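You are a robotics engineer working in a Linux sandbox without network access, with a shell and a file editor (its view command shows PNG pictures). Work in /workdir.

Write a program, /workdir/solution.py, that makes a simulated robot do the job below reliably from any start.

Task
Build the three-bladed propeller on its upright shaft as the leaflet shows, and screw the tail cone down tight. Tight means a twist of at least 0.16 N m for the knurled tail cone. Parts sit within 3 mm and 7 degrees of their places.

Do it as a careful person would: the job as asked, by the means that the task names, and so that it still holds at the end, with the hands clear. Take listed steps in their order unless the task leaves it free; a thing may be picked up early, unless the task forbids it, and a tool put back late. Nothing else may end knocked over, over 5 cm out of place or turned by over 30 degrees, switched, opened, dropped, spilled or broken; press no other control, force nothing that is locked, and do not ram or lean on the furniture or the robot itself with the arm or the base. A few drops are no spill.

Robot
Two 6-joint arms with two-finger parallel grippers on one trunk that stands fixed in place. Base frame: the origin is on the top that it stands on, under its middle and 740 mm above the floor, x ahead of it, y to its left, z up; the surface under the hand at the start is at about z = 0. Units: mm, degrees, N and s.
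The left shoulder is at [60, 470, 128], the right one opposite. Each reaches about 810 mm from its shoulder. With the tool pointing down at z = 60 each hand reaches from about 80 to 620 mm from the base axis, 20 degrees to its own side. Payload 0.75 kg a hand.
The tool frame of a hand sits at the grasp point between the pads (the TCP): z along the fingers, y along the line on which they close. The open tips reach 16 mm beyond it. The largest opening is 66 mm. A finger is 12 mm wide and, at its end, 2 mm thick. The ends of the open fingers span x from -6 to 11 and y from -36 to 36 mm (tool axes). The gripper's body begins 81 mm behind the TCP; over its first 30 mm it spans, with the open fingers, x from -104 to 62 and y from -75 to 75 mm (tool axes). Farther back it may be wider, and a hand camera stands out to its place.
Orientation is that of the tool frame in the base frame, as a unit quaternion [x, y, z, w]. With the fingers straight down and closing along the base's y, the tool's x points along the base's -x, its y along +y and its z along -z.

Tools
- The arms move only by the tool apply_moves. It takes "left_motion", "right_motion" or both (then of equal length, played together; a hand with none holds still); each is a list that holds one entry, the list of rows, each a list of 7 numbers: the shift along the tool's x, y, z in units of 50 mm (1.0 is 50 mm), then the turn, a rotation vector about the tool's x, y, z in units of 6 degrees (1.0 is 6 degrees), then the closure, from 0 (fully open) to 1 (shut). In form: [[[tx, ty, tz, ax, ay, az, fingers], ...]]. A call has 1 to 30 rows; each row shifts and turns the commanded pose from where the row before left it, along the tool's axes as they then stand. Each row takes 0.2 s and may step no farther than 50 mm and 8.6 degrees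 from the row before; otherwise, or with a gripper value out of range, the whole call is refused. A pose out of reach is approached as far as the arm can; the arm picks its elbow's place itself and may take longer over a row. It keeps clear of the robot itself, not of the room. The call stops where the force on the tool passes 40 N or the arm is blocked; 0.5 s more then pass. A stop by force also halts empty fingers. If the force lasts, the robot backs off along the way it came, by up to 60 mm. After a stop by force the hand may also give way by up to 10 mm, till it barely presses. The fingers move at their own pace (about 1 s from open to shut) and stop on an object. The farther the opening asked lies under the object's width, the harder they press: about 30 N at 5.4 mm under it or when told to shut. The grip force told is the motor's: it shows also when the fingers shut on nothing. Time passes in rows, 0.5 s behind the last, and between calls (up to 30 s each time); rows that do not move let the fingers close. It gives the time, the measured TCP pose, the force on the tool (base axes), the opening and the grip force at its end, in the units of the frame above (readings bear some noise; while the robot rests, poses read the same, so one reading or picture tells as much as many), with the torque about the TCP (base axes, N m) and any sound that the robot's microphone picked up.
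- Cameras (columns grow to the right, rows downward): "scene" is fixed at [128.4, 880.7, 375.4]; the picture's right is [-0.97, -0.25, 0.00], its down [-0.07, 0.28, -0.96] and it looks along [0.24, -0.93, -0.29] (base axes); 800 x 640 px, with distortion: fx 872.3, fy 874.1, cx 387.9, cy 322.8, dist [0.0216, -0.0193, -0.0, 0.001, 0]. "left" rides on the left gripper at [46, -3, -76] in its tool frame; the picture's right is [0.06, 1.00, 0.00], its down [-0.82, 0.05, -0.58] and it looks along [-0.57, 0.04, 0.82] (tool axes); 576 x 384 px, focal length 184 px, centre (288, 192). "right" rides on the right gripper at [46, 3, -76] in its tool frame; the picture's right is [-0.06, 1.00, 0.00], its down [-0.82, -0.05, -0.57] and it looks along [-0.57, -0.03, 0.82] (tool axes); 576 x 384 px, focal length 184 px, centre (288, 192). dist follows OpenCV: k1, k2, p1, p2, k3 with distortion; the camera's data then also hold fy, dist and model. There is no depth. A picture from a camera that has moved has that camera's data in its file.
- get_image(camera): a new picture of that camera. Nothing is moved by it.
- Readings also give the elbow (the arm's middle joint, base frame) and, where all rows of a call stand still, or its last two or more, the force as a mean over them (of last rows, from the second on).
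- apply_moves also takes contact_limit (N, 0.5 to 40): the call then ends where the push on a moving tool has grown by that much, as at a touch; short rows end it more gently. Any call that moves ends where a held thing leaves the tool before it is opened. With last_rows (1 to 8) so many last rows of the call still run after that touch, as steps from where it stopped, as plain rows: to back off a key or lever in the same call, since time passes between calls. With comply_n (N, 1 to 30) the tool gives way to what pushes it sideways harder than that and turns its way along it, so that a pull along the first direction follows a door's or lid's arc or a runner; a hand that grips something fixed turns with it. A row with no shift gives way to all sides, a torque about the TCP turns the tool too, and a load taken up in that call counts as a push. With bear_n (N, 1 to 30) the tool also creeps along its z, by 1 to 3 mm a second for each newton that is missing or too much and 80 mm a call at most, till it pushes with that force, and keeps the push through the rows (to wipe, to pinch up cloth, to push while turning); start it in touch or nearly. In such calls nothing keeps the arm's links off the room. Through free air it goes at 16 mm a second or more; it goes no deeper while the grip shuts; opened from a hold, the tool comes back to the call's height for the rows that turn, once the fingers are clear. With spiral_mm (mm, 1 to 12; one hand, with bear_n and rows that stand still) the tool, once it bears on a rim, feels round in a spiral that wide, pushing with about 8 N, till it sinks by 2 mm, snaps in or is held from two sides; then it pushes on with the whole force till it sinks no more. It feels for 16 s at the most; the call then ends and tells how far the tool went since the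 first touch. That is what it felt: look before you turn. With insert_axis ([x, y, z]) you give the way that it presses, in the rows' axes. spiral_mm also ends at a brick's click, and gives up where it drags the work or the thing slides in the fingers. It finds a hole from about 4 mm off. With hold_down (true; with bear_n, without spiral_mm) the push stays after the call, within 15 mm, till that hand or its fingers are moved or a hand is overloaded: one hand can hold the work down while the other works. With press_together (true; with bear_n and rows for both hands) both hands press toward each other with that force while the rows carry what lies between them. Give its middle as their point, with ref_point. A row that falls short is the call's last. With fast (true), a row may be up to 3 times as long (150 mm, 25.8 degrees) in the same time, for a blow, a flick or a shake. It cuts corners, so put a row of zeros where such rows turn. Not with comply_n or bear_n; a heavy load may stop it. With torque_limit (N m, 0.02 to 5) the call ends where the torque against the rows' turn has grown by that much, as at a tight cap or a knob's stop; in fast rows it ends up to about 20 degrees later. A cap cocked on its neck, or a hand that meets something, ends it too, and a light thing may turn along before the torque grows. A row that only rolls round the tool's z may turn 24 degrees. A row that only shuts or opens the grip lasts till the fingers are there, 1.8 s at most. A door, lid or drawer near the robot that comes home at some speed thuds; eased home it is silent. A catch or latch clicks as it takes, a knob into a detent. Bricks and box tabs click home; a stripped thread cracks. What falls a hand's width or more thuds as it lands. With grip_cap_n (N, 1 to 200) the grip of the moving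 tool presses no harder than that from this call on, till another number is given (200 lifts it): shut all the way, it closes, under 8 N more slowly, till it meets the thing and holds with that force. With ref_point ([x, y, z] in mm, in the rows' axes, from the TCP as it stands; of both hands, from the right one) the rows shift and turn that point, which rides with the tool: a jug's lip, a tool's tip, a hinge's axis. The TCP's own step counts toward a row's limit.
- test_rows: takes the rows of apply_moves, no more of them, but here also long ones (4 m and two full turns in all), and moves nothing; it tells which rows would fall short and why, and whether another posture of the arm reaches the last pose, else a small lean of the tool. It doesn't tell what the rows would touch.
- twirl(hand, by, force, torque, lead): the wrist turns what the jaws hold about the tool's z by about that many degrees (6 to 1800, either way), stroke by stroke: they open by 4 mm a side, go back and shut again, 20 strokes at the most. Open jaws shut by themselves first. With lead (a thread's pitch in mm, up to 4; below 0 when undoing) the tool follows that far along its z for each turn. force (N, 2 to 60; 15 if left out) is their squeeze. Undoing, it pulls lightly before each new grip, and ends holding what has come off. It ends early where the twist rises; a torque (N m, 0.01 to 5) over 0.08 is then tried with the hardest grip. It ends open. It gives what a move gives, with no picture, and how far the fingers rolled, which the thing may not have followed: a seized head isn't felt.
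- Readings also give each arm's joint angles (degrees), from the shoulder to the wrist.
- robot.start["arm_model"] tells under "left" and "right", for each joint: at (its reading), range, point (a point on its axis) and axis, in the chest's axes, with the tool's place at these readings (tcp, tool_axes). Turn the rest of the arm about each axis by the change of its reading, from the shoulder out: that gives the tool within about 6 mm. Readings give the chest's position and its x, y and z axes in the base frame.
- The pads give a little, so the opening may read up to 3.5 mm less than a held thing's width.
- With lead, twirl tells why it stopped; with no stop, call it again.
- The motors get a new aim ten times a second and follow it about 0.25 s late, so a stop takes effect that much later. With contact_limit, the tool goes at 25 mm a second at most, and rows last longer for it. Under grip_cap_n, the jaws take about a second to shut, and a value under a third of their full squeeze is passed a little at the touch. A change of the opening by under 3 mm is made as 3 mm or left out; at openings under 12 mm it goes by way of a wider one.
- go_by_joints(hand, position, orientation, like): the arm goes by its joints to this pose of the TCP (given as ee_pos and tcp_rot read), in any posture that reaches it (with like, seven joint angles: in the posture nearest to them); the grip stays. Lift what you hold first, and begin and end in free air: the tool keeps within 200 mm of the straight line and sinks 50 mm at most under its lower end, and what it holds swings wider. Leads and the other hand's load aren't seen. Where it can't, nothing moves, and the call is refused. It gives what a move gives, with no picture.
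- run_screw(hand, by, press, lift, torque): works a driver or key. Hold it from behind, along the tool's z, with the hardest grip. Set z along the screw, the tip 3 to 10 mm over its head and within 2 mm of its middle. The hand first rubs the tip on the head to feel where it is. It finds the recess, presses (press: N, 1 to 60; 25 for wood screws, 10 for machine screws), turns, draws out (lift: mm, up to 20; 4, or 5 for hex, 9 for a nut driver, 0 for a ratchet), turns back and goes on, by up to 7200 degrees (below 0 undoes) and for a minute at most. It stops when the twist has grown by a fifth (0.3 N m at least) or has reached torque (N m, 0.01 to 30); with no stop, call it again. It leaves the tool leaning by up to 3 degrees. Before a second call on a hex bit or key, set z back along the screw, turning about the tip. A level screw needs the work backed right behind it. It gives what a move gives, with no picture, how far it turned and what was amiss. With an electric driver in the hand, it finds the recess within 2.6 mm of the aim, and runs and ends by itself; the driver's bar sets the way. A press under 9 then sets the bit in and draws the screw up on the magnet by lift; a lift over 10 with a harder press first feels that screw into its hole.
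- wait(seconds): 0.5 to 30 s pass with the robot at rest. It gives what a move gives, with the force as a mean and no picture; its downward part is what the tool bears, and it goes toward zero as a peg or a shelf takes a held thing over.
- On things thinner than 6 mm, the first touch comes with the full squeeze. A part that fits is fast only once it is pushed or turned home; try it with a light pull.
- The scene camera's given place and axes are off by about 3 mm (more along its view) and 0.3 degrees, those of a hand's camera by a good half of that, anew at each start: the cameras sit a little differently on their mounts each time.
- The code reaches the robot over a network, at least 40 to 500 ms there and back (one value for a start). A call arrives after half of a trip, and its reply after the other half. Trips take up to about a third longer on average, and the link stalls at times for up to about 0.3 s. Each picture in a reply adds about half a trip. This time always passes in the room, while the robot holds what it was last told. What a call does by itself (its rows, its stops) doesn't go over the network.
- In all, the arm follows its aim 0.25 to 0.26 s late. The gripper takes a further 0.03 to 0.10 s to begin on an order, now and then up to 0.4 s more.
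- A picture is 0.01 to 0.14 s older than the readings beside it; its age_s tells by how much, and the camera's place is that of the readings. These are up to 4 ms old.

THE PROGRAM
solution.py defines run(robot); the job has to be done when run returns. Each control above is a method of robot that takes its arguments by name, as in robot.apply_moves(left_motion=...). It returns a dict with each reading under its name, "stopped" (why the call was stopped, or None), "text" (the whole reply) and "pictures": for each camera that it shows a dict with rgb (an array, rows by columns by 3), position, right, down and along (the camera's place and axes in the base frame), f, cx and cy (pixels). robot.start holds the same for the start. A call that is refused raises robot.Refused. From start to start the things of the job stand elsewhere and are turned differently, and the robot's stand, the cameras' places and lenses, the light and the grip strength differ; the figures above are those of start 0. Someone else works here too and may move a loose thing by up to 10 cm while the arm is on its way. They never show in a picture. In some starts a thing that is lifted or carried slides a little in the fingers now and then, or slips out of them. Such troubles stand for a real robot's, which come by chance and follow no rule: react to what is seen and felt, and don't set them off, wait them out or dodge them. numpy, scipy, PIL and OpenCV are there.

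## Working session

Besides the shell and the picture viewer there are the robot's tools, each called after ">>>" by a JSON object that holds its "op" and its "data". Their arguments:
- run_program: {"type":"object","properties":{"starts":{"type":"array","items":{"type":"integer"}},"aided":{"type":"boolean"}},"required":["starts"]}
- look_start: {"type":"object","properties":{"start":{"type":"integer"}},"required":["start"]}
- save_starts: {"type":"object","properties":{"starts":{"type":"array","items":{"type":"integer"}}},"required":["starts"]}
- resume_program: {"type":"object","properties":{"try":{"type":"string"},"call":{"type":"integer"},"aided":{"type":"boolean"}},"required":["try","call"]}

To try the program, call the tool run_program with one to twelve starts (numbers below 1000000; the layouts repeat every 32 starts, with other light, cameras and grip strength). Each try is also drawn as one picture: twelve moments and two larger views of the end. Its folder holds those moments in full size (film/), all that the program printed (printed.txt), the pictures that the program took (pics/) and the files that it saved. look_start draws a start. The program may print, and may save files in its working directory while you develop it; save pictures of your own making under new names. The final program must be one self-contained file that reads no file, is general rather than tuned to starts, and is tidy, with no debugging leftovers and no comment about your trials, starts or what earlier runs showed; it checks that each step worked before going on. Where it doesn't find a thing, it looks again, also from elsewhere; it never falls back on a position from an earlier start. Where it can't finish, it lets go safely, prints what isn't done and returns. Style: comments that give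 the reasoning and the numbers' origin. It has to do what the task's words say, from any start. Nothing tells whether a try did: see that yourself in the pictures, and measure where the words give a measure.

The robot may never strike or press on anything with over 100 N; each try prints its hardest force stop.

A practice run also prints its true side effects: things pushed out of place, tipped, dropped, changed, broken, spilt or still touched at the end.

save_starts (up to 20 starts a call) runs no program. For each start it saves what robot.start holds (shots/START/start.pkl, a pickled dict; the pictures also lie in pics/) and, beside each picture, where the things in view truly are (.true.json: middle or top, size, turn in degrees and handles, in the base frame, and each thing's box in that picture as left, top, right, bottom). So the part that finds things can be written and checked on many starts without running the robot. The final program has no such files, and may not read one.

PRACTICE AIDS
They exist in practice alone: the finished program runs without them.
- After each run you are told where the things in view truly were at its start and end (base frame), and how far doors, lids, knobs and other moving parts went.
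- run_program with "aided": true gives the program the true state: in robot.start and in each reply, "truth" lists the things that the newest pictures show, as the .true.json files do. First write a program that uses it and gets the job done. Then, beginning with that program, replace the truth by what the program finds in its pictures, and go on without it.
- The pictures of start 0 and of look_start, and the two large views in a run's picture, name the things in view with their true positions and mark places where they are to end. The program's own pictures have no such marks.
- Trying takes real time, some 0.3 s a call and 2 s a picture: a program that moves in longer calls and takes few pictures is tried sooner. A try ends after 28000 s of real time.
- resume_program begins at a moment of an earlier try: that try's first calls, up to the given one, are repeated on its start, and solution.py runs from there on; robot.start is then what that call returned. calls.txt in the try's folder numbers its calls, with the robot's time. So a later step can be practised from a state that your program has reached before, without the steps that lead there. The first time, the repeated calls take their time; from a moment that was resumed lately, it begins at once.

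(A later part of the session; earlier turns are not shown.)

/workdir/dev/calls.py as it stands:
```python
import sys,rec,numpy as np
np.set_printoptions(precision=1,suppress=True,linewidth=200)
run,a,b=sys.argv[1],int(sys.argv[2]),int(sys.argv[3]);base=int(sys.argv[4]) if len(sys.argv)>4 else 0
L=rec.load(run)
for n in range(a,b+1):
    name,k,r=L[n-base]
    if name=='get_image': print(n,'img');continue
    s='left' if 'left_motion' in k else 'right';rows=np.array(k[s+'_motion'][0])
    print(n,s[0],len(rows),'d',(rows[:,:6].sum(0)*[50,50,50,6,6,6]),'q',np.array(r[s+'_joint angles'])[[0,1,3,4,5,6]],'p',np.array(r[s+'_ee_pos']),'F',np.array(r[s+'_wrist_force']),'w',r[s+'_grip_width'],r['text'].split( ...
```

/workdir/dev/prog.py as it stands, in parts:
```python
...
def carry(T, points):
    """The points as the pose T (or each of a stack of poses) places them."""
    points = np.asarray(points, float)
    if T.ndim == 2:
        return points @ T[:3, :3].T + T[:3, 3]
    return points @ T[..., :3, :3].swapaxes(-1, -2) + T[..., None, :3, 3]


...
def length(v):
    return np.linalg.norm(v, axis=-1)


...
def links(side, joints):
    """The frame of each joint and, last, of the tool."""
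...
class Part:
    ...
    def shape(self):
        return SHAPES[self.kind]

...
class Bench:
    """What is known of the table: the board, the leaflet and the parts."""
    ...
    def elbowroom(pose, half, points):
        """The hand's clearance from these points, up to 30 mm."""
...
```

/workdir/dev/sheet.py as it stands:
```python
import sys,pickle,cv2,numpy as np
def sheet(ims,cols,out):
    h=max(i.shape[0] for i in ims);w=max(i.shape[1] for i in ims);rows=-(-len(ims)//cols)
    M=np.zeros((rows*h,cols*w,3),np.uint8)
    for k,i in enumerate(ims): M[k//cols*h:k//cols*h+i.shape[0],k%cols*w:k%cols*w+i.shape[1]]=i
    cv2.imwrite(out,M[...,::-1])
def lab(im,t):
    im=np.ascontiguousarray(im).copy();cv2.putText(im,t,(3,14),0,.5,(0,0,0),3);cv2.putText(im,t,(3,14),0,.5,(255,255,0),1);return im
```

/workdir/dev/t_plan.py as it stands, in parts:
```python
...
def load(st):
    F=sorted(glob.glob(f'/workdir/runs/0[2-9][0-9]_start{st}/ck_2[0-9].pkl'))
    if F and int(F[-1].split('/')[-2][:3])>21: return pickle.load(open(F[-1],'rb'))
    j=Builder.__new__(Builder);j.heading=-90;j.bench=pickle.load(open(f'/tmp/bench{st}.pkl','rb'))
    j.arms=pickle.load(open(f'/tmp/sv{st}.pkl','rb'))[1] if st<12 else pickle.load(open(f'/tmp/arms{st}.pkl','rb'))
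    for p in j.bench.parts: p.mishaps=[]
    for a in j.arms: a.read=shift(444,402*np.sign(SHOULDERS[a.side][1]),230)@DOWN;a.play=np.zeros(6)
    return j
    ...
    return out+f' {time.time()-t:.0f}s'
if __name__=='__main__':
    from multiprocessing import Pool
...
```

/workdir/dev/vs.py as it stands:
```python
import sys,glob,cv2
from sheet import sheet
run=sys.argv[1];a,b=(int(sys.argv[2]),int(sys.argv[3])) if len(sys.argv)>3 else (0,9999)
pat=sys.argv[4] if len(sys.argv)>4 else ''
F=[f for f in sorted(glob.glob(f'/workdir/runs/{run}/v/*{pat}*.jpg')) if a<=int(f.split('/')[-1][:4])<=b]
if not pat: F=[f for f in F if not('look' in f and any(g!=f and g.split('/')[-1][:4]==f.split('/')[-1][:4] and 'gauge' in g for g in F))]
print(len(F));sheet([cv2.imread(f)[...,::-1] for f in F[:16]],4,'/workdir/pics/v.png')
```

```bash
cd /workdir/dev && export OMP_NUM_THREADS=1 OPENBLAS_NUM_THREADS=1 && cat > t_reach.py <<'E'
from dbg import *
import pickle,re,collections
D=[d for s in (25,3,6) for d in pickle.load(open(f'/workdir/runs/026_start{s}/reach.pkl','rb'))]
Q=np.array([d[0] for d in D]);txt=[d[1] for d in D]
def last(t):
    m=re.match(r'right hand would fall short: rows? ([^(]*)\(',t)
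    return bool(m and '8' in m.group(1))
bad=np.array([last(t) for t in txt]);anyb=np.array(['short' in t for t in txt])
if __name__=='__main__':
    print(len(D),bad.sum(),anyb.sum())
    print(collections.Counter(re.sub(r'[-\d.]+','#',t)[:150] for t in txt).most_common(14))
    F=links('right',Q);T=F[-1]
    import matplotlib
E
python3 t_reach.py 2>&1 | cut -c1-3000
```

```text
4906 709 709
[('every row is in reach', 4197), ("right hand would fall short: row # (row #: the arm would meet the robot's body; short by # mm and # degrees; no clear posture reaches the last pose fr", 551), ("right hand would fall short: row #, # (row #: the arm would meet the robot's body; short by # mm and # degrees; no clear posture reaches the last pose", 137), ("right hand would fall short: row # (row #: the arm would meet the robot's body; short by # mm and # degrees; another posture of the arm reaches the la", 11), ("right hand would fall short: row #, #, # (row #: the arm would meet the robot's body; short by # mm and # degrees; no clear posture reaches the last p", 7), ("right hand would fall short: row #, # (row #: the arm would meet the robot's body; short by # mm and # degrees; another posture of the arm reaches the", 2), ("right hand would fall short: row #, #, # (row #: the arm would meet the robot's body; short by # mm and # degrees; another posture of the arm reaches ", 1)]
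Traceback (most recent call last):
  File "/workdir/dev/t_reach.py", line 13, in <module>
    import matplotlib
ModuleNotFoundError: No module named 'matplotlib'
```

```bash
cd /workdir/dev && export OMP_NUM_THREADS=1 OPENBLAS_NUM_THREADS=1 && cat > t_reach2.py <<'E'
from t_reach import *
F=links('right',Q);T=F[-1]
def segd(P,a,b):
    a=np.broadcast_to(a,P.shape[:1]+(3,))[:,None];b=np.broadcast_to(b,P.shape[:1]+(3,))[:,None]
    t=np.clip(((P-a)*(b-a)).sum(-1)/((b-a)**2).sum(-1),0,1)
    return length(P-a-t[...,None]*(b-a))
S=np.array(SHOULDERS['right'],float)
E=F[2][:,:3,3];W=F[3][:,:3,3]
groups={'rail':box((0,),(-75,75),(-93,)),'cam':[(50,0,-90)],'dummy':[(-100,0,-125)],'wrist':[(0,0,-200),(0,0,-150)],'tip':[(0,0,0)]}
pts={k:carry(T,v) for k,v in groups.items()}
pts['fore']=E[:,None]+np.linspace(0,1,12)[None,:,None]*(W-E)[:,None]
obs={'ped':((60,-470,0),(60,-470,128)),'upper':(S,E),'trunk':((0,0,0),(0,0,600))}
feat={(g,o):segd(P,*ab).min(1) for g,P in pts.items() for o,ab in obs.items() if not(g=='fore' and o!='trunk')}
rest=np.ones(len(Q),bool)
for it in range(8):
    best=None
    for k,d in feat.items():
        for th in np.arange(40,220,4):
            m=rest&(d<th);gain=(m&bad).sum()-.5*(m&~bad).sum()
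            if best is None or gain>best[0]: best=gain,k,th,(m&bad).sum(),(m&~bad).sum()
    print(best);rest&=~(feat[best[1]]<best[2])
print((rest&bad).sum())
for i in np.flatnonzero(rest&bad)[:15]: print(Q[i].round(),T[i,:3,3].round(),txt[i][60:130])
img=np.full((900,700,3),255,np.uint8)
for i in np.argsort(bad):
    p=carry(T[i],(0,0,-110));cv2.circle(img,(int(p[0]*1.2+150),int(300-p[1]*1.2)),2,(0,0,255) if bad[i] else (0,160,0),-1)
cv2.circle(img,(150,300),6,(0,0,0),-1);cv2.circle(img,(222,864),6,(0,0,0),-1)
cv2.imwrite('/workdir/pics/v.png',img)
E
python3 t_reach2.py
```

```text
(np.float64(311.0), ('wrist', 'ped'), np.int64(180), np.int64(417), np.int64(212))
(np.float64(75.0), ('wrist', 'trunk'), np.int64(76), np.int64(118), np.int64(86))
(np.float64(33.5), ('tip', 'ped'), np.int64(140), np.int64(78), np.int64(89))
(np.float64(8.0), ('fore', 'trunk'), np.int64(40), np.int64(12), np.int64(8))
(np.float64(4.0), ('dummy', 'trunk'), np.int64(40), np.int64(16), np.int64(24))
(np.float64(0.5), ('rail', 'ped'), np.int64(96), np.int64(2), np.int64(3))
(np.float64(0.0), ('rail', 'ped'), np.int64(40), np.int64(0), np.int64(0))
(np.float64(0.0), ('rail', 'ped'), np.int64(40), np.int64(0), np.int64(0))
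66
[101.  -3. 153. -50.  66. -74.] [ 170. -311.   42.] t the robot's body; short by 3.0 mm and 4.0 degrees; no clear posture 
[112.   9. 108. -58.  75.   7.] [ 74. -65. 161.] t the robot's body; short by 47.0 mm and 15.0 degrees; no clear postur
[  5.   9. 152.  78.  58.  88.] [ 252. -285.   23.] t the robot's body; short by 5.0 mm and 5.0 degrees; no clear posture 
[ 87.  40.  76.   5. 115.  68.] [  60. -119.   64.] t the robot's body; short by 4.0 mm and 1.0 degrees; no clear posture 
[  89.   20.  101.    0.   61. -120.] [ 69. -60.  36.] t the robot's body; short by 7.0 mm and 4.0 degrees; no clear posture 
[  52.   -8.  144.   -9.   68. -100.] [ 170. -375.   37.] t the robot's body; short by 12.0 mm and 7.0 degrees; no clear posture
[ 62.   1. 156. -78.  49. -69.] [ 288. -354.   20.] t the robot's body; short by 4.0 mm and 4.0 degrees; no clear posture 
[ 57.  -4. 144. -21.  73. 162.] [ 187. -400.   42.] t the robot's body; short by 13.0 mm and 5.0 degrees; no clear posture
[ -28.    2.  148.   30.   73. -103.] [ 199. -436.   32.] t the robot's body; short by 9.0 mm and 4.0 degrees; no clear posture 
[ 34. -12. 143.   3.  70. 117.] [ 177. -377.   50.] t the robot's body; short by 3.0 mm and 1.0 degrees; no clear posture 
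[ 51.   7. 151. -68.  58. -93.] [ 299. -423.   16.] t the robot's body; short by 11.0 mm and 14.0 degrees; no clear postur
[  70.    7.  147.  -44.   74. -116.] [ 229. -396.   39.] t the robot's body; short by 3.0 mm and 4.0 degrees; no clear posture 
[  95.    1.  156.  -72.   52. -132.] [ 194. -274.   20.] t the robot's body; short by 20.0 mm and 28.0 degrees; another posture
[ 40. -22. 152.  -3.  54. -51.] [ 189. -373.   38.] t the robot's body; short by 7.0 mm and 3.0 degrees; no clear posture 
[ 82.  37.  81.  23. 101.  46.] [ 38. -85.  49.] t the robot's body; short by 13.0 mm and 2.0 degrees; no clear posture
```

```bash
cd /workdir/dev && export OMP_NUM_THREADS=1 OPENBLAS_NUM_THREADS=1 && cat > t_reach3.py <<'E'
from t_reach import *
from scipy.optimize import minimize
F=links('right',Q);T=F[-1]
def segd(P,a,b):
    a=np.broadcast_to(np.array(a,float),P.shape[:1]+(3,))[:,None];b=np.broadcast_to(b,P.shape[:1]+(3,))[:,None]
    t=np.clip(((P-a)*(b-a)).sum(-1)/((b-a)**2+1e-9).sum(-1),0,1)
    return length(P-a-t[...,None]*(b-a))
S=np.array(SHOULDERS['right'],float);E=F[2][:,:3,3];W=F[3][:,:3,3]
er=np.array([Bench.elbowroom(t,33,ROBOT_POINTS) for t in T])
for th in (0,5,10,20,29): print(th,((er<th)&bad).sum(),((er<th)&~bad).sum())
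fore=E[:,None]+np.linspace(0,1,10)[None,:,None]*(W-E)[:,None]
names='rp0 zp0 rp1 zp1 rt0 zt0 rt1 ru rfore rwrist rrail rcam rdummy rfing'.split()
x0=np.array([90,10,70,128,60,20,40,30,30,45,15,20,30,20.])
def clear(x,parts=False):
    p=dict(zip(names,x))
    P=np.concatenate([fore,carry(T,[(0,0,-200),(0,0,-160),(0,0,-120),(0,65,-93),(0,-65,-93),(50,0,-90),(-50,0,-125),(-95,0,-125),(0,45,-40),(0,-45,-40),(0,30,0),(0,-30,0)])],1)
    r=np.r_[[p['rfore']]*10,[p['rwrist']]*3,[p['rrail']]*2,p['rcam'],[p['rdummy']]*2,[p['rfing']]*2,[p['rfing']-10]*2]
    d=np.array([segd(P,(60,-470,-50),(60,-470,p['zp0']))-p['rp0'],segd(P,(60,-470,0),(60,-470,p['zp1']))-p['rp1'],segd(P,(0,0,-50),(0,0,p['zt0']))-p['rt0'],segd(P,(0,0,0),(0,0,900))-p['rt1'],segd(P,S,E)-p['ru']+1e3*(np.arange(P.shape[1])<10)])-r
    return d if parts else d.min((0,2))
def loss(x): c=clear(x);return np.logaddexp(0,np.where(bad,c,-c)/4).sum()+((x-x0)**2).sum()/400
r=minimize(loss,x0,method='BFGS',options={'maxiter':40,'eps':.3});x=r.x;print(r.fun,dict(zip(names,x.round())))
c=clear(x)
for th in (0,5,10,15,20,30): print(th,'missed',((c>=th)&bad).sum(),'false',((c<th)&~bad).sum())
d=clear(x,True)[:,bad];print(collections.Counter((int(a),int(b)) for a,b in zip(*np.unravel_index(d.transpose(1,0,2).reshape(bad.sum(),-1).argmin(1),(5,d.shape[2])))).most_common())
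for i in np.flatnonzero((c>12)&bad)[:15]: print(Q[i].round(),T[i,:3,3].round(),c[i].round(),txt[i][80:130])
E
time python3 t_reach3.py
```

```text
0 498 282
5 554 402
10 615 554
20 680 867
29 701 1199
412.6466035014627 {'rp0': np.float64(116.0), 'zp0': np.float64(21.0), 'rp1': np.float64(58.0), 'zp1': np.float64(93.0), 'rt0': np.float64(47.0), 'zt0': np.float64(37.0), 'rt1': np.float64(-2.0), 'ru': np.float64(34.0), 'rfore': np.float64(18.0), 'rwrist': np.float64(18.0), 'rrail': np.float64(21.0), 'rcam': np.float64(13.0), 'rdummy': np.float64(29.0), 'rfing': np.float64(24.0)}
0 missed 74 false 76
5 missed 36 false 142
10 missed 16 false 238
15 missed 11 false 369
20 missed 7 false 509
30 missed 5 false 790
[((0, 18), 107), ((0, 19), 106), ((0, 20), 84), ((0, 21), 82), ((0, 17), 69), ((2, 17), 24), ((0, 15), 21), ((2, 14), 21), ((3, 17), 20), ((2, 18), 19), ((1, 17), 17), ((0, 13), 17), ((4, 17), 16), ((0, 14), 15), ((2, 19), 14), ((2, 13), 13), ((3, 16), 13), ((2, 15), 10), ((3, 7), 6), ((3, 8), 5), ((2, 16), 5), ((3, 6), 4), ((3, 13), 3), ((3, 11), 3), ((3, 10), 2), ((4, 14), 2), ((3, 12), 2), ((3, 14), 2), ((4, 13), 1), ((2, 20), 1), ((1, 13), 1), ((4, 15), 1), ((2, 21), 1), ((3, 15), 1), ((1, 15), 1)]
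[112.   9. 108. -58.  75.   7.] [ 74. -65. 161.] 45.0 short by 47.0 mm and 15.0 degrees; no clear postur
[103.  35.  64. -59.  74. -42.] [ 95. 109. 191.] 12.0 short by 33.0 mm and 9.0 degrees; no clear posture
[  -6.  -37.  161.   46.   84. -124.] [ 130. -333.  109.] 12.0 short by 6.0 mm and 4.0 degrees; no clear posture 
[112.  27. 111. -23.  92.  14.] [  39. -214.   25.] 14.0 short by 35.0 mm and 15.0 degrees; another posture
[ 104.   25.   85.  -17.   99. -101.] [ 24. -96. 109.] 17.0 short by 33.0 mm and 17.0 degrees; no clear postur
[104.  15. 111. -16.  64. -18.] [  25. -122.   33.] 38.0 y; short by 12.0 mm and 4.0 degrees; another postu
[ 95.   7. 103.   1.  73. -53.] [  25. -101.  120.] 43.0 short by 18.0 mm and 7.0 degrees; another posture 
[ 88.  36.  75.  -5.  70. -85.] [92. 28. 23.] 15.0 short by 7.0 mm and 3.0 degrees; no clear posture 
[ 94.  52.  58. -52.  60.  18.] [156. 150.  32.] 15.0 short by 6.0 mm and 1.0 degrees; another posture o
[117.  21. 118. -55.  76.  54.] [  64. -123.   52.] 35.0 short by 38.0 mm and 13.0 degrees; another posture
[108.  15. 116. -44.  58.   8.] [ 59. -93.  41.] 36.0 y; short by 6.0 mm and 2.0 degrees; another postur
[ 99.  15. 105. -19.  62. -60.] [ 59. -72.  64.] 22.0 short by 52.0 mm and 23.0 degrees; another posture
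[ 29. -32. 158.  -4.  41. -42.] [ 222. -389.   44.] 13.0 short by 5.0 mm and 1.0 degrees; no clear posture 
[ 94.   6. 105. -16.  61. -49.] [ 77. -66. 120.] 22.0 short by 6.0 mm and 3.0 degrees; no clear posture 
[112.  13. 115. -46.  78.  44.] [  71. -128.   88.] 15.0 short by 10.0 mm and 3.0 degrees; no clear posture
real	0m34.034s
user	0m31.033s
sys	0m2.711s
```

```bash
cd /workdir && for s in 27 31 12; do echo "=========== $s"; grep -n -E "TROUBLE a vane has come|TROUBLE stopped" -B24 -A9 runs/024_start$s/log.txt | cut -d- -f2- | cut -c1-150 | grep -v CHECKPOINT; done | head -150
```

```text
=========== 27
[311 540s] gauge 0.49 [ 3.   0.7 25.3] [4.6 8.4 1. ]
[311 540s] hub 0.7 -> -90.0
[311 540s] miss [-5.4 -2.2  7.4  0.8 10.5 -3.7]
[316 540s] gauge 0.47 [ 3.2  2.6 27.8] [ 5.4 11.7 -1.3]
[316 540s] hub -1.7 -> -91.7
[316 540s] miss [-1.1  0.9 12.   2.   3.8  3.5]
[321 540s] gauge 0.46 [ 3.4  2.8 27.3] [ 5.3 11.5 -1.7]
[321 540s] hub 0.8 -> -90.9
[321 540s] miss [-0.5  0.8 17.7  0.2 -0.4 -0.4]
[322 582s] miss [-1.   0.2 17.2 -0.1 -0.1 -0.3]
[323 584s] miss [-1.1  0.6 16.3  0.   0.1 -0.4]
[324 585s] miss [-1.   0.1 14.   0.1  0.2 -0.4]
[325 586s] miss [-1.5  1.1  8.6  0.8  0.7 -0.3]
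[326 588s] miss [-1.   0.7  5.2  0.9  0.9 -0.3]
[327 588s] gauge 0.44 [ 3.2  2.6 27.6] [ 5.5 11.7 -1.3]
[327 588s] miss [-0.7  0.5  5.   1.   0.9 -0.7]
[328 590s] miss [ 1.9 -0.3 -4.6 -0.2 -0.   0.1]
[329 590s] gauge 0.49 [ 3.3  1.1 26.4] [3.5 9.6 0.2]
[329 590s] miss [ 1.1 -1.2 -3.4  0.2 -3.3 -1. ]
[337 590s] hub 1.2 -> -89.7
[337 590s] on_stack vane 0.70 [ 0.1  0.1  1.1  2.9 -3.2 -0.3]
[337 590s] on_stack vane 0.68 [-0.5  0.   0.3 -0.3  2.9 -0.4]
[337 590s] on_stack vane 0.39 [ -0.4   1.7   7.9  -3.1 -11.3  -0.9]
[337 590s] stack [('vane', True), ('vane', True)]
202:[337 590s] TROUBLE a vane has come off the stack
[337 590s] RECOVER vane 0
[345 590s] hub -0.0 -> -89.7
[345 590s] on_stack vane 0.72 [ 0.1  0.2  1.3  3.1 -2.9 -0.1]
[345 590s] on_stack vane 0.67 [-0.6  0.3  0.9 -0.6  3.2 -0.7]
[345 590s] on_stack vane 0.47 [-1.7  1.2  8.6 -8.3 -1.2 -3.2]
[345 590s] stack [('vane', True), ('vane', True), ('vane', False)]
[345 590s] RETAKE vane
=========== 31
[283 476s] hub 2.2 -> -85.4
[283 476s] miss [-1.8  0.8 17.2  1.1  0.2 -1.5]
[285 476s] gauge 0.41 [ 5.4  1.4 14.8] [ 0.9 11.2 -0.6]
[285 476s] hub 0.7 -> -84.8
[285 476s] miss [-0.2  0.6 17.   0.5 -1.9 -2.2]
[286 495s] miss [ 1.4 -0.2 15.3  0.2 -2.3 -2.4]
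[287 496s] miss [ 1.5 -0.2 15.2  0.2 -2.3 -2.4]
[288 497s] miss [ 1.6 -0.4 14.9  0.1 -2.2 -2.2]
[289 498s] miss [ 1.9 -0.4 14.9  0.1 -2.4 -2.2]
[290 500s] miss [ 2.3 -0.4 14.7 -0.2 -2.3 -2. ]
[291 501s] miss [ 2.6 -0.2 14.5 -0.2 -2.4 -2. ]
[291 501s] SPIRAL
[292 506s] STOP stopped in row 3 (right hand): it sank and bears again, or is held from two sides; the commanded pose is now the measured one []
[293 506s] gauge 0.43 [ 5.5  1.5 14.6] [ 0.5 11.  -1.2]
[293 506s] miss [-1.5 -0.5  7.3 -1.5 -1.5 -1.6]
[294 508s] miss [ 1.5  0.5  5.9  0.3 -0.4 -0.2]
[296 515s] miss [ 2.6  1.   4.9  0.6 -0.5  0.2]
[299 515s] gauge 0.35 [ 4.3  1.6 16.2] [ 0.9 15.1 -2.2]
[299 515s] miss [ 1.5  2.   2.6 -3.5 -1.   0.1]
[307 515s] hub 9.7 -> -75.0
[307 515s] on_stack vane 0.27 [-0.7 -0.   4.7  6.6  3.1  0.4]
[307 515s] on_stack vane 0.65 [ 0.2  0.3  0.5 -1.5  3.   0.9]
[307 515s] on_stack vane 0.67 [ 0.4  0.3  1.2 -1.7 -3.3 -0.3]
[307 515s] stack [('vane', True), ('vane', True)]
195:[307 515s] TROUBLE a vane has come off the stack
[307 515s] RECOVER vane 0
[315 515s] hub 0.1 -> -74.9
[315 515s] on_stack vane 0.31 [-0.7  0.1  4.5  6.9  5.  -0.8]
[315 515s] on_stack vane 0.66 [ 0.4 -0.1  0.5 -1.8  2.6  1.4]
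[315 515s] on_stack vane 0.67 [ 0.4  0.2  1.2 -1.8 -3.4 -0.4]
[315 515s] stack [('vane', True), ('vane', True)]
[340 515s] stock board [280. -74.] leaflet [ -0.02 489.63]
[340 515s]     toothed half 1.14 [422.1  36.7  12.4] tilt 0.8 xhead -76.3 zhead 86
=========== 12
[286 461s] start_on
[289 461s] gauge 0.64 [ 4.1  0.5 13.8] [ 1.3 -1.6 -0.9]
[295 461s] gauge 0.68 [ 4.  -0.1 15.7] [-0.5 -0.7 -0.3]
[295 461s] hub 2.7 -> -95.1
[295 461s] miss [ 0.3  0.2 13.9  1.5 -0.1 -3.3]
[296 480s] miss [-0.2  0.4 15.2  1.3  0.1 -3.4]
[297 482s] miss [-0.4 -0.3 12.7  1.   0.2 -3.4]
[298 483s] miss [ 0.   0.1 10.2  1.   0.2 -3.4]
[299 484s] miss [ 0.1 -0.2  6.1  0.5  0.3 -3.3]
[300 484s] gauge 0.72 [ 4.1 -0.2 15.3] [-0.7 -1.1 -0.2]
[300 484s] miss [ 0.5 -0.3  6.8  0.7 -0.2 -3.4]
[301 486s] miss [ 0.7  0.2  0.8  0.3 -0.1  0. ]
[302 486s] gauge 0.71 [ 3.9 -0.1 16. ] [-0.7 -0.5 -0.3]
[302 486s] miss [1.2 0.3 0.5 0.9 0.4 0.1]
[310 486s] hub -1.8 -> -96.8
[310 486s] on_stack vane 0.61 [ 0.2 -0.1  0.1  3.7 -2.3 -1.1]
[310 486s] on_stack vane 0.22 [-0.3 -0.1 -9.4  1.2 -1.7  0.3]
[310 486s] on_stack vane 0.68 [ 0.4 -0.3  0.8 -2.  -3.9  1. ]
[310 486s] stack [('vane', True), ('vane', True)]
[310 486s] === PLAN vane right cost 28.9 at [ 321. -178.   23.] lean 20 grip 33
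[314 486s] sight vane 1.15 [ 320.7 -177.9   22.5] tilt 19.2 xhead -51.7 zhead 13
[328 539s] settle False [-1.8  0.7 -4.7 -1.1  0.7  0.3]
[333 545s] STOP stopped in row 3 (right hand): the force on the tool passed its limit at 40 N (the readings are from after the stop); the commanded po
186:[333 545s] TROUBLE stopped in row 3 (right hand): the force on the tool passed its limit at 40 N (the readings are from after the stop)
[333 545s] RECOVER vane 0
[343 545s] hub -0.0 -> -96.8
[343 545s] on_stack vane 0.67 [ 0.1  0.3  0.4  3.6 -2.  -1.2]
[343 545s] on_stack vane 0.16 [ 0.2 -0.1 -9.1  2.6 -8.6 -0. ]
[343 545s] on_stack vane 0.68 [ 0.4 -0.1  0.9 -2.2 -3.2  1. ]
[343 545s] stack [('vane', True), ('vane', True)]
[368 545s] stock board [317. -23.] leaflet [  0.01 530.75]
[368 545s]     vane 1.06 [ 320.7 -177.6   23.1] tilt 18.1 xhead -52.1 zhead 7
-
[457 706s] hub 0.3 -> -94.7
[457 706s] miss [ 2.4 -1.4 17.1  0.5 -2.   0.6]
[461 706s] gauge 0.37 [ 2.7  1.6 16.9] [ 1.2  7.1 -1.1]
[461 706s] hub -0.4 -> -95.1
[461 706s] miss [ 0.7 -0.3 19.2  0.8  0.7 -0.1]
[462 730s] miss [ 0.1  0.4 19.2  0.9  0.8  0. ]
[463 731s] miss [-0.2  0.5 15.9  0.6  1.1 -0.4]
[464 732s] miss [ 0.6 -0.3 13.8  0.3  1.3 -0.2]
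[465 733s] miss [ 0.6 -0.9  9.2 -0.1  1.6 -0.3]
[466 734s] miss [ 0.7 -0.7  8.8 -0.2  1.4 -0.2]
[467 735s] miss [ 0.5 -0.5  8.2 -0.4  1.6 -0.2]
[467 735s] SPIRAL
[468 746s] STOP stopped in row 3 (right hand): it sank and bears again, or is held from two sides; the commanded pose is now the measured one []
[469 746s] gauge 0.38 [ 0.4  1.5 16.5] [ 1.3  7.9 -1.4]
[469 746s] miss [ 1.   0.6  2.8 -0.2  0.7  0.3]
[470 748s] miss [-0.3  1.7  2.6  0.6  0.2  0.3]
[472 754s] miss [-0.9  2.2  3.4  0.7  0.2 -0. ]
[475 754s] gauge 0.39 [ 0.4  1.5 16.8] [ 0.9  8.4 -1.5]
[475 754s] miss [ 0.4  2.1  3.3  0.8 -0.8 -0. ]
[483 754s] hub 9.7 -> -85.4
[483 754s] on_stack vane 0.63 [ 0.1  0.5  0.6  2.9 -0.9 -1.2]
[483 754s] on_stack vane 0.30 [ 1.1 -1.   4.6 -7.3  2.9  0.3]
[483 754s] on_stack vane 0.62 [ 0.4  0.1  2.  -6.1 -1.1  0.1]
[483 754s] stack [('vane', True), ('vane', True)]
280:[483 754s] TROUBLE a vane has come off the stack
[483 754s] RECOVER vane 1
[491 754s] hub 0.1 -> -85.3
[491 754s] on_stack vane 0.65 [-0.   0.5  0.5  2.8 -1.  -1.2]
[491 754s] on_stack vane 0.59 [ 0.6  0.1  5.  -0.5  7.  -7.9]
[491 754s] on_stack vane 0.60 [ 0.4  0.3  1.3 -3.5 -2.2  1.2]
[491 754s] stack [('vane', True), ('vane', False), ('vane', True)]
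[491 754s] RETAKE vane
```

```bash
cd /workdir && for s in 27 31 12; do echo "=========== $s"; grep -E "PLAN vane|gauge|picked|set_down|sight vane|grip .* ->" runs/024_start$s/log.txt | awk '/PLAN vane/{p=1} /PLAN/&&!/PLAN vane/{p=0} p' | cut -c1-120 | head -64; done | awk '!/gauge/ || prev!~/gauge/ || NR%2==0 {print} {prev=$0}' | head -130; cd dev; python3 vs.py 024_start27 285 337 gauge
```

```text
=========== 27
[190 318s] === PLAN vane right cost 2.0 at [ 399. -178.   23.] lean 24 grip 10
[195 318s] sight vane 1.10 [ 399.6 -177.9   21.9] tilt 18.8 xhead 76.2 zhead 140
[202 359s] grip right 0 -> 7.75 33.0
[204 359s] gauge 0.61 [ 3.2  0.2 14.6] [0. 0. 0.]
[204 359s] picked True lean 26 grip 10
[207 359s] gauge 0.57 [ 3.1 -0.3 14.7] [ 0.6  0.4 -0.7]
[213 359s] gauge 0.53 [ 3.2 -0.1 14.3] [-0.1  0.8 -0.8]
[221 391s] gauge 0.54 [ 3.2 -0.5 15.1] [-0.7 -0.5 -1.6]
[229 391s] === PLAN vane right cost 5.0 at [ 335. -104.   21.] lean 19 grip 20
[233 391s] sight vane 0.99 [ 334.6 -102.7   22.2] tilt 18.9 xhead 139.1 zhead -156
[241 431s] grip right 0 -> 7.75 33.0
[243 431s] gauge 0.73 [ 3.  -0.2 14.7] [0. 0. 0.]
[243 431s] picked True lean 20 grip 21
[247 431s] gauge 0.59 [ 3.2 -0.1 14.4] [ 0.1 -0.8 -0. ]
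[262 463s] gauge 0.64 [ 2.4 -0.  15.9] [0.6 1.5 0.3]
[268 463s] gauge 0.63 [ 2.3  0.1 16. ] [0.8 1.7 0.3]
[276 489s] gauge 0.71 [ 2.9 -0.1 14.9] [ 0.2 -0.1  0.4]
[284 489s] === PLAN vane left cost 16.6 at [208. 128.   8.] lean 21 grip 17
[290 489s] sight vane 1.11 [207.4 127.9   8.9] tilt 4.4 xhead -76.6 zhead 90
[298 540s] grip left 0 -> 7.75 32.9
[300 540s] gauge 0.35 [ 3.   2.4 15.8] [0. 0. 0.]
[300 540s] picked True lean 19 grip 15
[304 540s] gauge 0.44 [ 3.1  2.4 15.7] [2.9 0.5 0. ]
[311 540s] gauge 0.49 [ 3.   0.7 25.3] [4.6 8.4 1. ]
[321 540s] gauge 0.46 [ 3.4  2.8 27.3] [ 5.3 11.5 -1.7]
[329 590s] gauge 0.49 [ 3.3  1.1 26.4] [3.5 9.6 0.2]
[358 635s] grip left 0 -> 7.75 33.0
[362 644s] gauge 0.78 [ 2.8 -0.1 13.5] [0. 0. 0.]
[388 684s] grip left 0 -> 25.75 33.1
[390 684s] gauge 0.69 [ 3.6 -0.1 19.3] [0. 0. 0.]
[390 684s] picked True lean 1 grip 1
[393 684s] gauge 0.68 [ 3.7  0.1 18.8] [-0.9 -0.3 -0.2]
[401 705s] gauge 0.72 [ 3.6 -0.  19.4] [-0.3  0.1 -0.1]
[405 711s] gauge 0.69 [ 3.3  0.1 19.6] [-0.5 -0.7  0.4]
[431 760s] grip left 0 -> 15.3 33.4
[433 760s] gauge 0.69 [11.4  0.1 14.7] [0. 0. 0.]
[433 760s] picked True lean 45 grip 60
[433 760s] set_down [180.  90.   0.] tilt 0.0 xhead 0.0 zhead 0
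[435 760s] gauge 0.73 [10.9  0.2 14.8] [-0.2 -0.7  0.2]
[458 809s] grip left 0 -> 15.3 32.7
[460 809s] gauge 0.47 [ 0.7 -0.  17.8] [0. 0. 0.]
[460 809s] picked True lean 1 grip 1
[463 809s] gauge 0.66 [ 1.  -0.1 17.4] [ 0.1 -0.7 -0.1]
[466 809s] gauge 0.62 [ 0.9 -0.1 17.4] [ 0.  -0.8 -0. ]
[481 844s] grip left 0 -> 15.3 33.4
[489 861s] grip left 0 -> 15.5 32.9
[500 885s] grip left 0 -> 15.3 32.9
[510 906s] grip left 0 -> 15.1 33.1
[518 923s] grip left 0 -> 15.5 32.6
[526 942s] grip left 0 -> 15.3 32.5
[533 958s] grip left 0 -> 15.3 32.4
[540 974s] grip left 0 -> 15.3 32.9
[550 990s] grip left 0 -> 15.3 32.7
[569 1019s] grip left 0 -> 15.3 32.7
=========== 31
[169 294s] === PLAN vane right cost 0.5 at [ 359. -288.   23.] lean 18 grip 0
[173 294s] sight vane 1.16 [ 358.8 -288.9   21.7] tilt 18.3 xhead -29.0 zhead 35
[181 330s] grip right 0 -> 7.75 30.8
[183 330s] gauge 0.72 [ 3.8 -0.  16. ] [0. 0. 0.]
[183 330s] picked True lean 17 grip 8
[186 330s] gauge 0.68 [ 4.1 -0.1 14.8] [ 0.1  1.9 -0.1]
[193 330s] gauge 0.60 [ 3.6  0.2 15.5] [-0.3  0.7  0.3]
[201 358s] gauge 0.53 [ 3.7  0.3 16.4] [-1.4 -0.5  0.5]
[209 358s] === PLAN vane right cost 0.8 at [147.  -2.  10.] lean 17 grip 10
[213 358s] sight vane 0.98 [146.9  -1.9  10.7] tilt 17.6 xhead -174.5 zhead -112
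[221 393s] grip right 0 -> 7.75 30.8
[223 393s] gauge 0.73 [ 4.1  0.  16.8] [0. 0. 0.]
[223 393s] picked True lean 15 grip 9
[226 393s] gauge 0.68 [ 4.1  0.  16.2] [ 0.1 -1.   0. ]
[235 413s] gauge 0.69 [ 4.1 -0.2 16.2] [-0.  -1.   0.3]
[245 416s] === PLAN vane right cost 11.6 at [ 307. -191.   21.] lean 2 grip 17
[249 416s] sight vane 1.02 [ 307.4 -190.2   21.2] tilt 16.3 xhead -164.8 zhead -99
[258 454s] grip right 0 -> 7.75 30.9
[260 454s] gauge 0.28 [ 3.   1.6 17.1] [0. 0. 0.]
[260 454s] picked True lean 3 grip 16
[263 454s] gauge 0.37 [ 5.3  1.8 14.7] [ 0.4 11.2 -0.9]
[266 454s] gauge 0.41 [ 5.3  1.4 14.9] [ 0.8 11.9 -0.1]
[283 476s] gauge 0.41 [ 5.5  2.5 14.5] [-1.  10.6 -2.4]
[293 506s] gauge 0.43 [ 5.5  1.5 14.6] [ 0.5 11.  -1.2]
[383 515s] === PLAN vane right cost 2.2 at [285. -90.  89.] lean 4 grip 10
[388 515s] sight vane 0.85 [284.3 -90.3  89.8] tilt 6.9 xhead -84.8 zhead -99
[395 684s] grip right 0 -> 7.75 30.9
[397 684s] gauge 0.75 [ 4.5  0.1 15.2] [0. 0. 0.]
[397 684s] picked True lean 6 grip 1
[402 684s] gauge 0.75 [ 4.4 -0.1 15.1] [ 0.2 -0.1  0.2]
[407 700s] gauge 0.75 [ 4.3 -0.2 15.3] [0.2 0.2 0.3]
[434 744s] grip left 0 -> 25.75 30.8
[436 744s] gauge 0.68 [ 7.7 -0.  19.2] [0. 0. 0.]
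[436 744s] picked True lean 18 grip 20
[439 744s] gauge 0.67 [ 7.8 -0.  19.1] [0.2 0.3 0.1]
[447 744s] gauge 0.64 [ 8.  -0.2 19. ] [0.9 0.6 0.7]
[455 779s] gauge 0.62 [ 8.5 -0.1 18.8] [0.6 1.8 0. ]
[487 840s] grip left 0 -> 15.3 31.4
[489 840s] gauge 0.30 [12.1  0.2 13.4] [0. 0. 0.]
[489 840s] picked True lean 35 grip 71
[489 840s] set_down [220.  50.  12.] tilt 0.0 xhead 0.0 zhead 0
[491 840s] gauge 0.55 [12.7  0.  12.9] [ 0.3 -1.7 -0.6]
[512 890s] grip right 0 -> 15.1 31.0
[514 890s] gauge 0.58 [ 0.6 -0.1 18.5] [0. 0. 0.]
[514 890s] picked True lean 1 grip 1
[517 890s] gauge 0.65 [ 0.7 -0.1 18.2] [-0.2 -0.5 -0.1]
[528 912s] gauge 0.65 [ 1.  -0.2 18. ] [-0.2 -1.4  0. ]
[537 926s] grip right 0 -> 15.1 30.8
[548 948s] grip right 0 -> 15.5 30.9
[559 971s] grip right 0 -> 15.3 31.3
[567 988s] grip right 0 -> 15.3 31.0
[574 1004s] grip right 0 -> 15.5 30.7
[584 1026s] grip right 0 -> 15.3 30.7
=========== 12
[168 261s] === PLAN vane right cost 2.9 at [ 190. -216.   11.] lean 30 grip 10
[173 261s] sight vane 1.24 [ 189.8 -217.    10.6] tilt 28.4 xhead -38.2 zhead 62
[183 308s] grip right 0 -> 7.85 27.0
[185 308s] gauge 0.48 [ 2.7  1.4 13.8] [0. 0. 0.]
[185 308s] picked True lean 15 grip 13
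[188 308s] gauge 0.63 [ 2.4  0.4 16.1] [11.1  1.   0.8]
[194 308s] gauge 0.70 [ 2.3  0.1 16.2] [11.8  1.6  1.3]
[207 338s] gauge 0.65 [ 2.3  0.5 15.9] [10.2  0.5  0.5]
[215 351s] gauge 0.73 [ 2.2  0.2 16.4] [11.2  1.7  0.9]
[225 351s] gauge 0.68 [ 2.4 -0.1 16.4] [10.6  1.3  1.3]
[234 351s] gauge 0.64 [ 2.3  0.3 15.9] [10.4  0.6  0.8]
[241 383s] gauge 0.68 [ 2.2  0.1 18.5] [10.1  4.1  0.7]
[249 383s] === PLAN vane right cost 19.7 at [ 492. -135.   11.] lean 27 grip 104
[253 383s] sight vane 1.18 [ 491.3 -135.5   10.4] tilt 46.5 xhead -104.5 zhead -16
[261 421s] grip right 0 -> 6.85 27.2
[263 421s] gauge 0.33 [ 3.4 -0.6 15.9] [0. 0. 0.]
[263 421s] picked True lean 30 grip 107
[263 421s] set_down [186.  -65.   11.3] tilt 18.3 xhead -150.0 zhead -89
[265 421s] gauge 0.34 [ 3.4 -1.5 16.7] [-0.7  1.6  1.4]
[272 441s] === PLAN vane right cost 0.5 at [188. -65.  11.] lean 18 grip 0
8
```

View /workdir/pics/v.png

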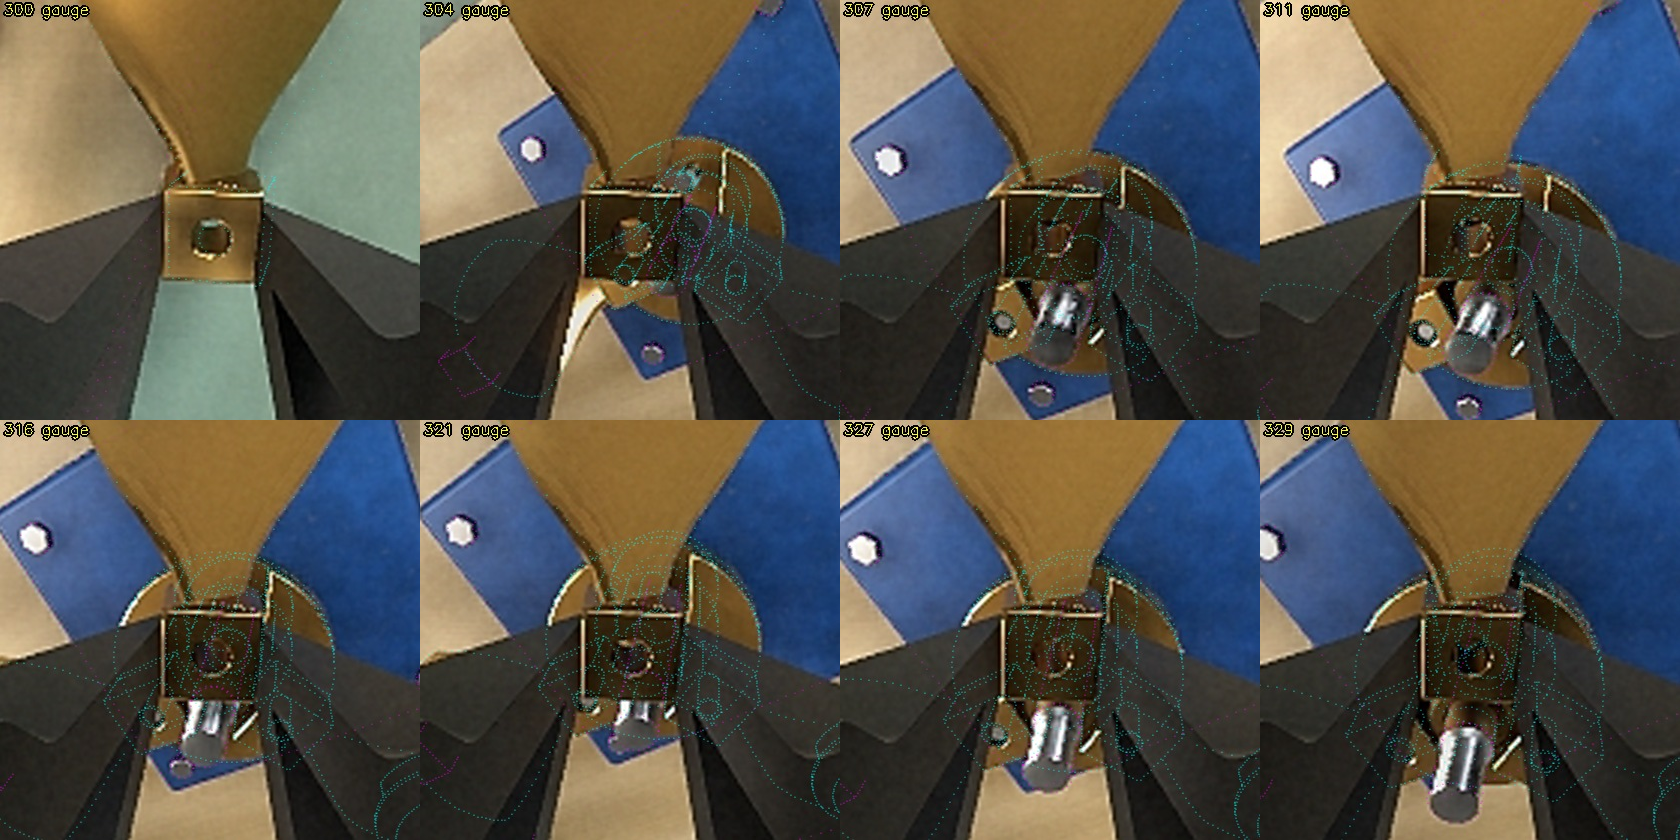

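```bash
cd /workdir/dev && python3 calls.py 024_start12 316 335 | cut -c1-200; python3 vs.py 024_start12 311 333; grep -n "TROUBLE" -B12 -A3 ../runs/024_start30/log.txt | cut -c1-160;  grep -n "TROUBLE" -B5 -A8 ../runs/024_start26/log.txt | cut -c1-160
```

```text
316 r 30 d [-10.  -13.9  15.  -23.4  -1.4 190.2] q [ 35.   16.  104.5  23.1  65.1  78.9] p [ 336.2 -190.4   61.5] F [-0.8 -0.5  4.1] w 21.6 
317 r 1 d [ 1.4  0.8 -3.4 -0.3 -0.2 -0.6] q [ 34.9  16.  104.5  23.2  64.9  78.9] p [ 336.6 -190.2   61.3] F [0.5 0.9 1.6] w 21.6 
318 img
319 r 6 d [-0.7 -0.7 10.4 -0.2 -0.4  0.2] q [ 35.4  16.5 105.6  22.9  63.   79.2] p [ 335.  -190.2   52.4] F [ 0.4 -0.3  2.5] w 21.6 
320 r 5 d [ 0.5 -0.5  0.4  0.2  0.3  0. ] q [ 35.4  16.5 105.6  23.3  63.   79. ] p [ 334.4 -188.6   52.8] F [-1.6  0.2  1.9] w 21.6 
321 r 5 d [-0.3 -0.6  0.5  0.2 -0.1  0. ] q [ 35.5  16.5 105.8  22.8  62.9  79.3] p [ 333.9 -190.4   51.5] F [-2.4 -2.1  1.3] w 21.6 
322 r 5 d [ 0.5 -0.   0.3 -0.   0.1  0. ] q [ 35.5  16.5 105.8  23.2  63.   79.2] p [ 333.  -189.2   51.7] F [-4.8 -3.1  1. ] w 21.6 
323 r 6 d [-0.9 -0.1 12.5 -0.2 -0.3 -0. ] q [ 35.8  17.2 106.6  23.5  61.3  78.8] p [ 331.6 -188.    43.2] F [-3.7 -6.9  8.8] w 20.7 
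324 r 5 d [-0.1 -0.2  3.2  0.1  0.2 -0. ] q [ 35.8  17.1 106.9  23.7  60.8  78.6] p [ 331.8 -187.8   43. ] F [-5.3 -8.7 12.6] w 20.2 
325 r 5 d [-0.1 -0.4  2.5  0.   0.1 -0. ] q [ 35.8  17.  107.   23.7  60.6  78.3] p [ 332.  -187.8   42.9] F [ -2.3 -10.3  18.6] w 19.9 
326 r 5 d [ 0.4 -0.3  1.4 -0.1  0.1  0. ] q [ 35.8  17.  107.1  23.9  60.4  78.3] p [ 332.  -187.7   42.8] F [ 3.  -8.6 21.9] w 19.6 
327 r 5 d [ 0.6 -0.1  0.5 -0.2  0.1 -0.1] q [ 35.8  16.7 107.5  24.   59.9  78.1] p [ 331.8 -187.9   42.8] F [ -6.8 -13.3  16.4] w 20.2 
328 r 5 d [ 0.8  0.   0.1 -0.3 -0.  -0.1] q [ 35.8  16.7 107.5  24.   59.8  78.1] p [ 331.9 -187.8   42.8] F [ 3.2 -7.3 20.4] w 19.9 
329 img
330 r 5 d [ 1.  -0.2  0.4 -0.1  0.2 -0.2] q [ 35.7  16.4 108.   24.2  59.3  77.9] p [ 331.6 -187.9   42.7] F [ -5.  -13.7  15.9] w 20.4 
331 r 5 d [ 0.  -0.8  4.7  0.4  0.1 -0. ] q [ 35.7  16.4 107.9  24.2  59.2  77.8] p [ 331.7 -187.5   42.6] F [  1.5 -11.5  25.5] w 19.9 
332 r 5 d [-0.2 -1.1  4.5  0.5  0.1 -0. ] q [ 35.7  16.4 108.   24.3  59.1  77.4] p [ 331.9 -187.4   42.5] F [ -6.1 -18.7  27.8] w 19.3 
333 r 5 d [-0.2 -1.3  4.4  0.6 -0.   0.3] q [ 35.6  16.5 107.9  24.4  59.4  77.4] p [ 331.5 -187.8   42.8] F [-1.7 -1.3  4.3] w 21.0 
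334 l 1 d [ 0.6 -0.4 -0.8  0.8 -0.2  0.2] q [ 9.5  5.6 82.7  1.7 91.5  9.2] p [442.6 400.3 230.3] F [ 7.2 -4.   4.7] w 65.5 
335 r 1 d [ 2.4 -2.  10.5  0.7 -0.1  0. ] q [ 35.8  16.4 108.   24.   59.1  77.9] p [ 331.7 -187.5   42.7] F [ 4.1 -6.  16.2] w 20.2 
6
8-[26 0s]     cone 0.74 [503.7 119.5  20.1] tilt 101.6 xhead -115.7 zhead 68
9-[26 0s]     bearing 0.64 [199.  325.   17.5] tilt 93.2 xhead 69.0 zhead -171
10-[26 0s] CHECKPOINT 26 bearing
11-[26 0s] === PLAN bearing left cost 5.4 at [199. 325.  18.] lean 44 grip 50
12-[29 0s] locate left True play [-1.48 -0.12  0.84 -0.    0.16 -0.04]
13-[31 0s] locate left True play [-1.33 -0.33  0.79  0.01  0.12  0.  ]
14-[31 0s] sight bearing 1.01 [194.5 325.2  17.3] tilt 102.3 xhead 34.4 zhead -179
15-[33 85s] travel left [ 3.14 -4.26 -1.77 -3.62  0.75  4.99]
16-[41 93s] settle False [ 19.4   2.5 -20.8   0.8  -2.8  -3.1]
17-[48 101s] settle False [ 19.2   1.9 -20.6   0.5  -2.6  -3. ]
18-[55 108s] settle False [ 19.    1.6 -20.7   0.5  -2.5  -3.1]
19-[56 110s] grip left 0 -> 0.0 24.9
20:[56 110s] TROUBLE the fingers missed the bearing
21-[56 110s] RECOVER bearing 0
22-[56 110s] CHECKPOINT 56 recover
23-[62 124s] travel left [-0.26  2.53 -3.5  -0.39  1.73  0.35]
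240-[388 646s] picked True lean 28 grip 81
241-[388 646s] set_down [ 140. -100.    0.] tilt 0.0 xhead 0.0 zhead 0
242-[390 646s] gauge 0.77 [11.1  0.2 11.8] [-0.1 -0.7  0.5]
243-[396 670s] CHECKPOINT 396 cone
244-[396 670s] === PLAN cone right cost 0.9 at [147. -94.   0.] lean 0 grip 0
245:[404 670s] TROUBLE the cone is not where it was
246-[404 670s] RECOVER cone 0
247-[404 670s] CHECKPOINT 404 recover
248-[413 670s] hub -0.0 -> -90.2
249-[413 670s] on_stack cone 0.18 [-3.3  0.1 -2.   0.3  8.4  0.1]
250-[413 670s] stack []
251-[438 670s] stock board [273. -70.] leaflet [  0.02 469.42]
252-[438 670s]     cone 0.42 [ 137.6 -102.9    0.2] tilt 1.0 xhead -1.2 zhead -96
253-[438 670s] CHECKPOINT 438 cone
```

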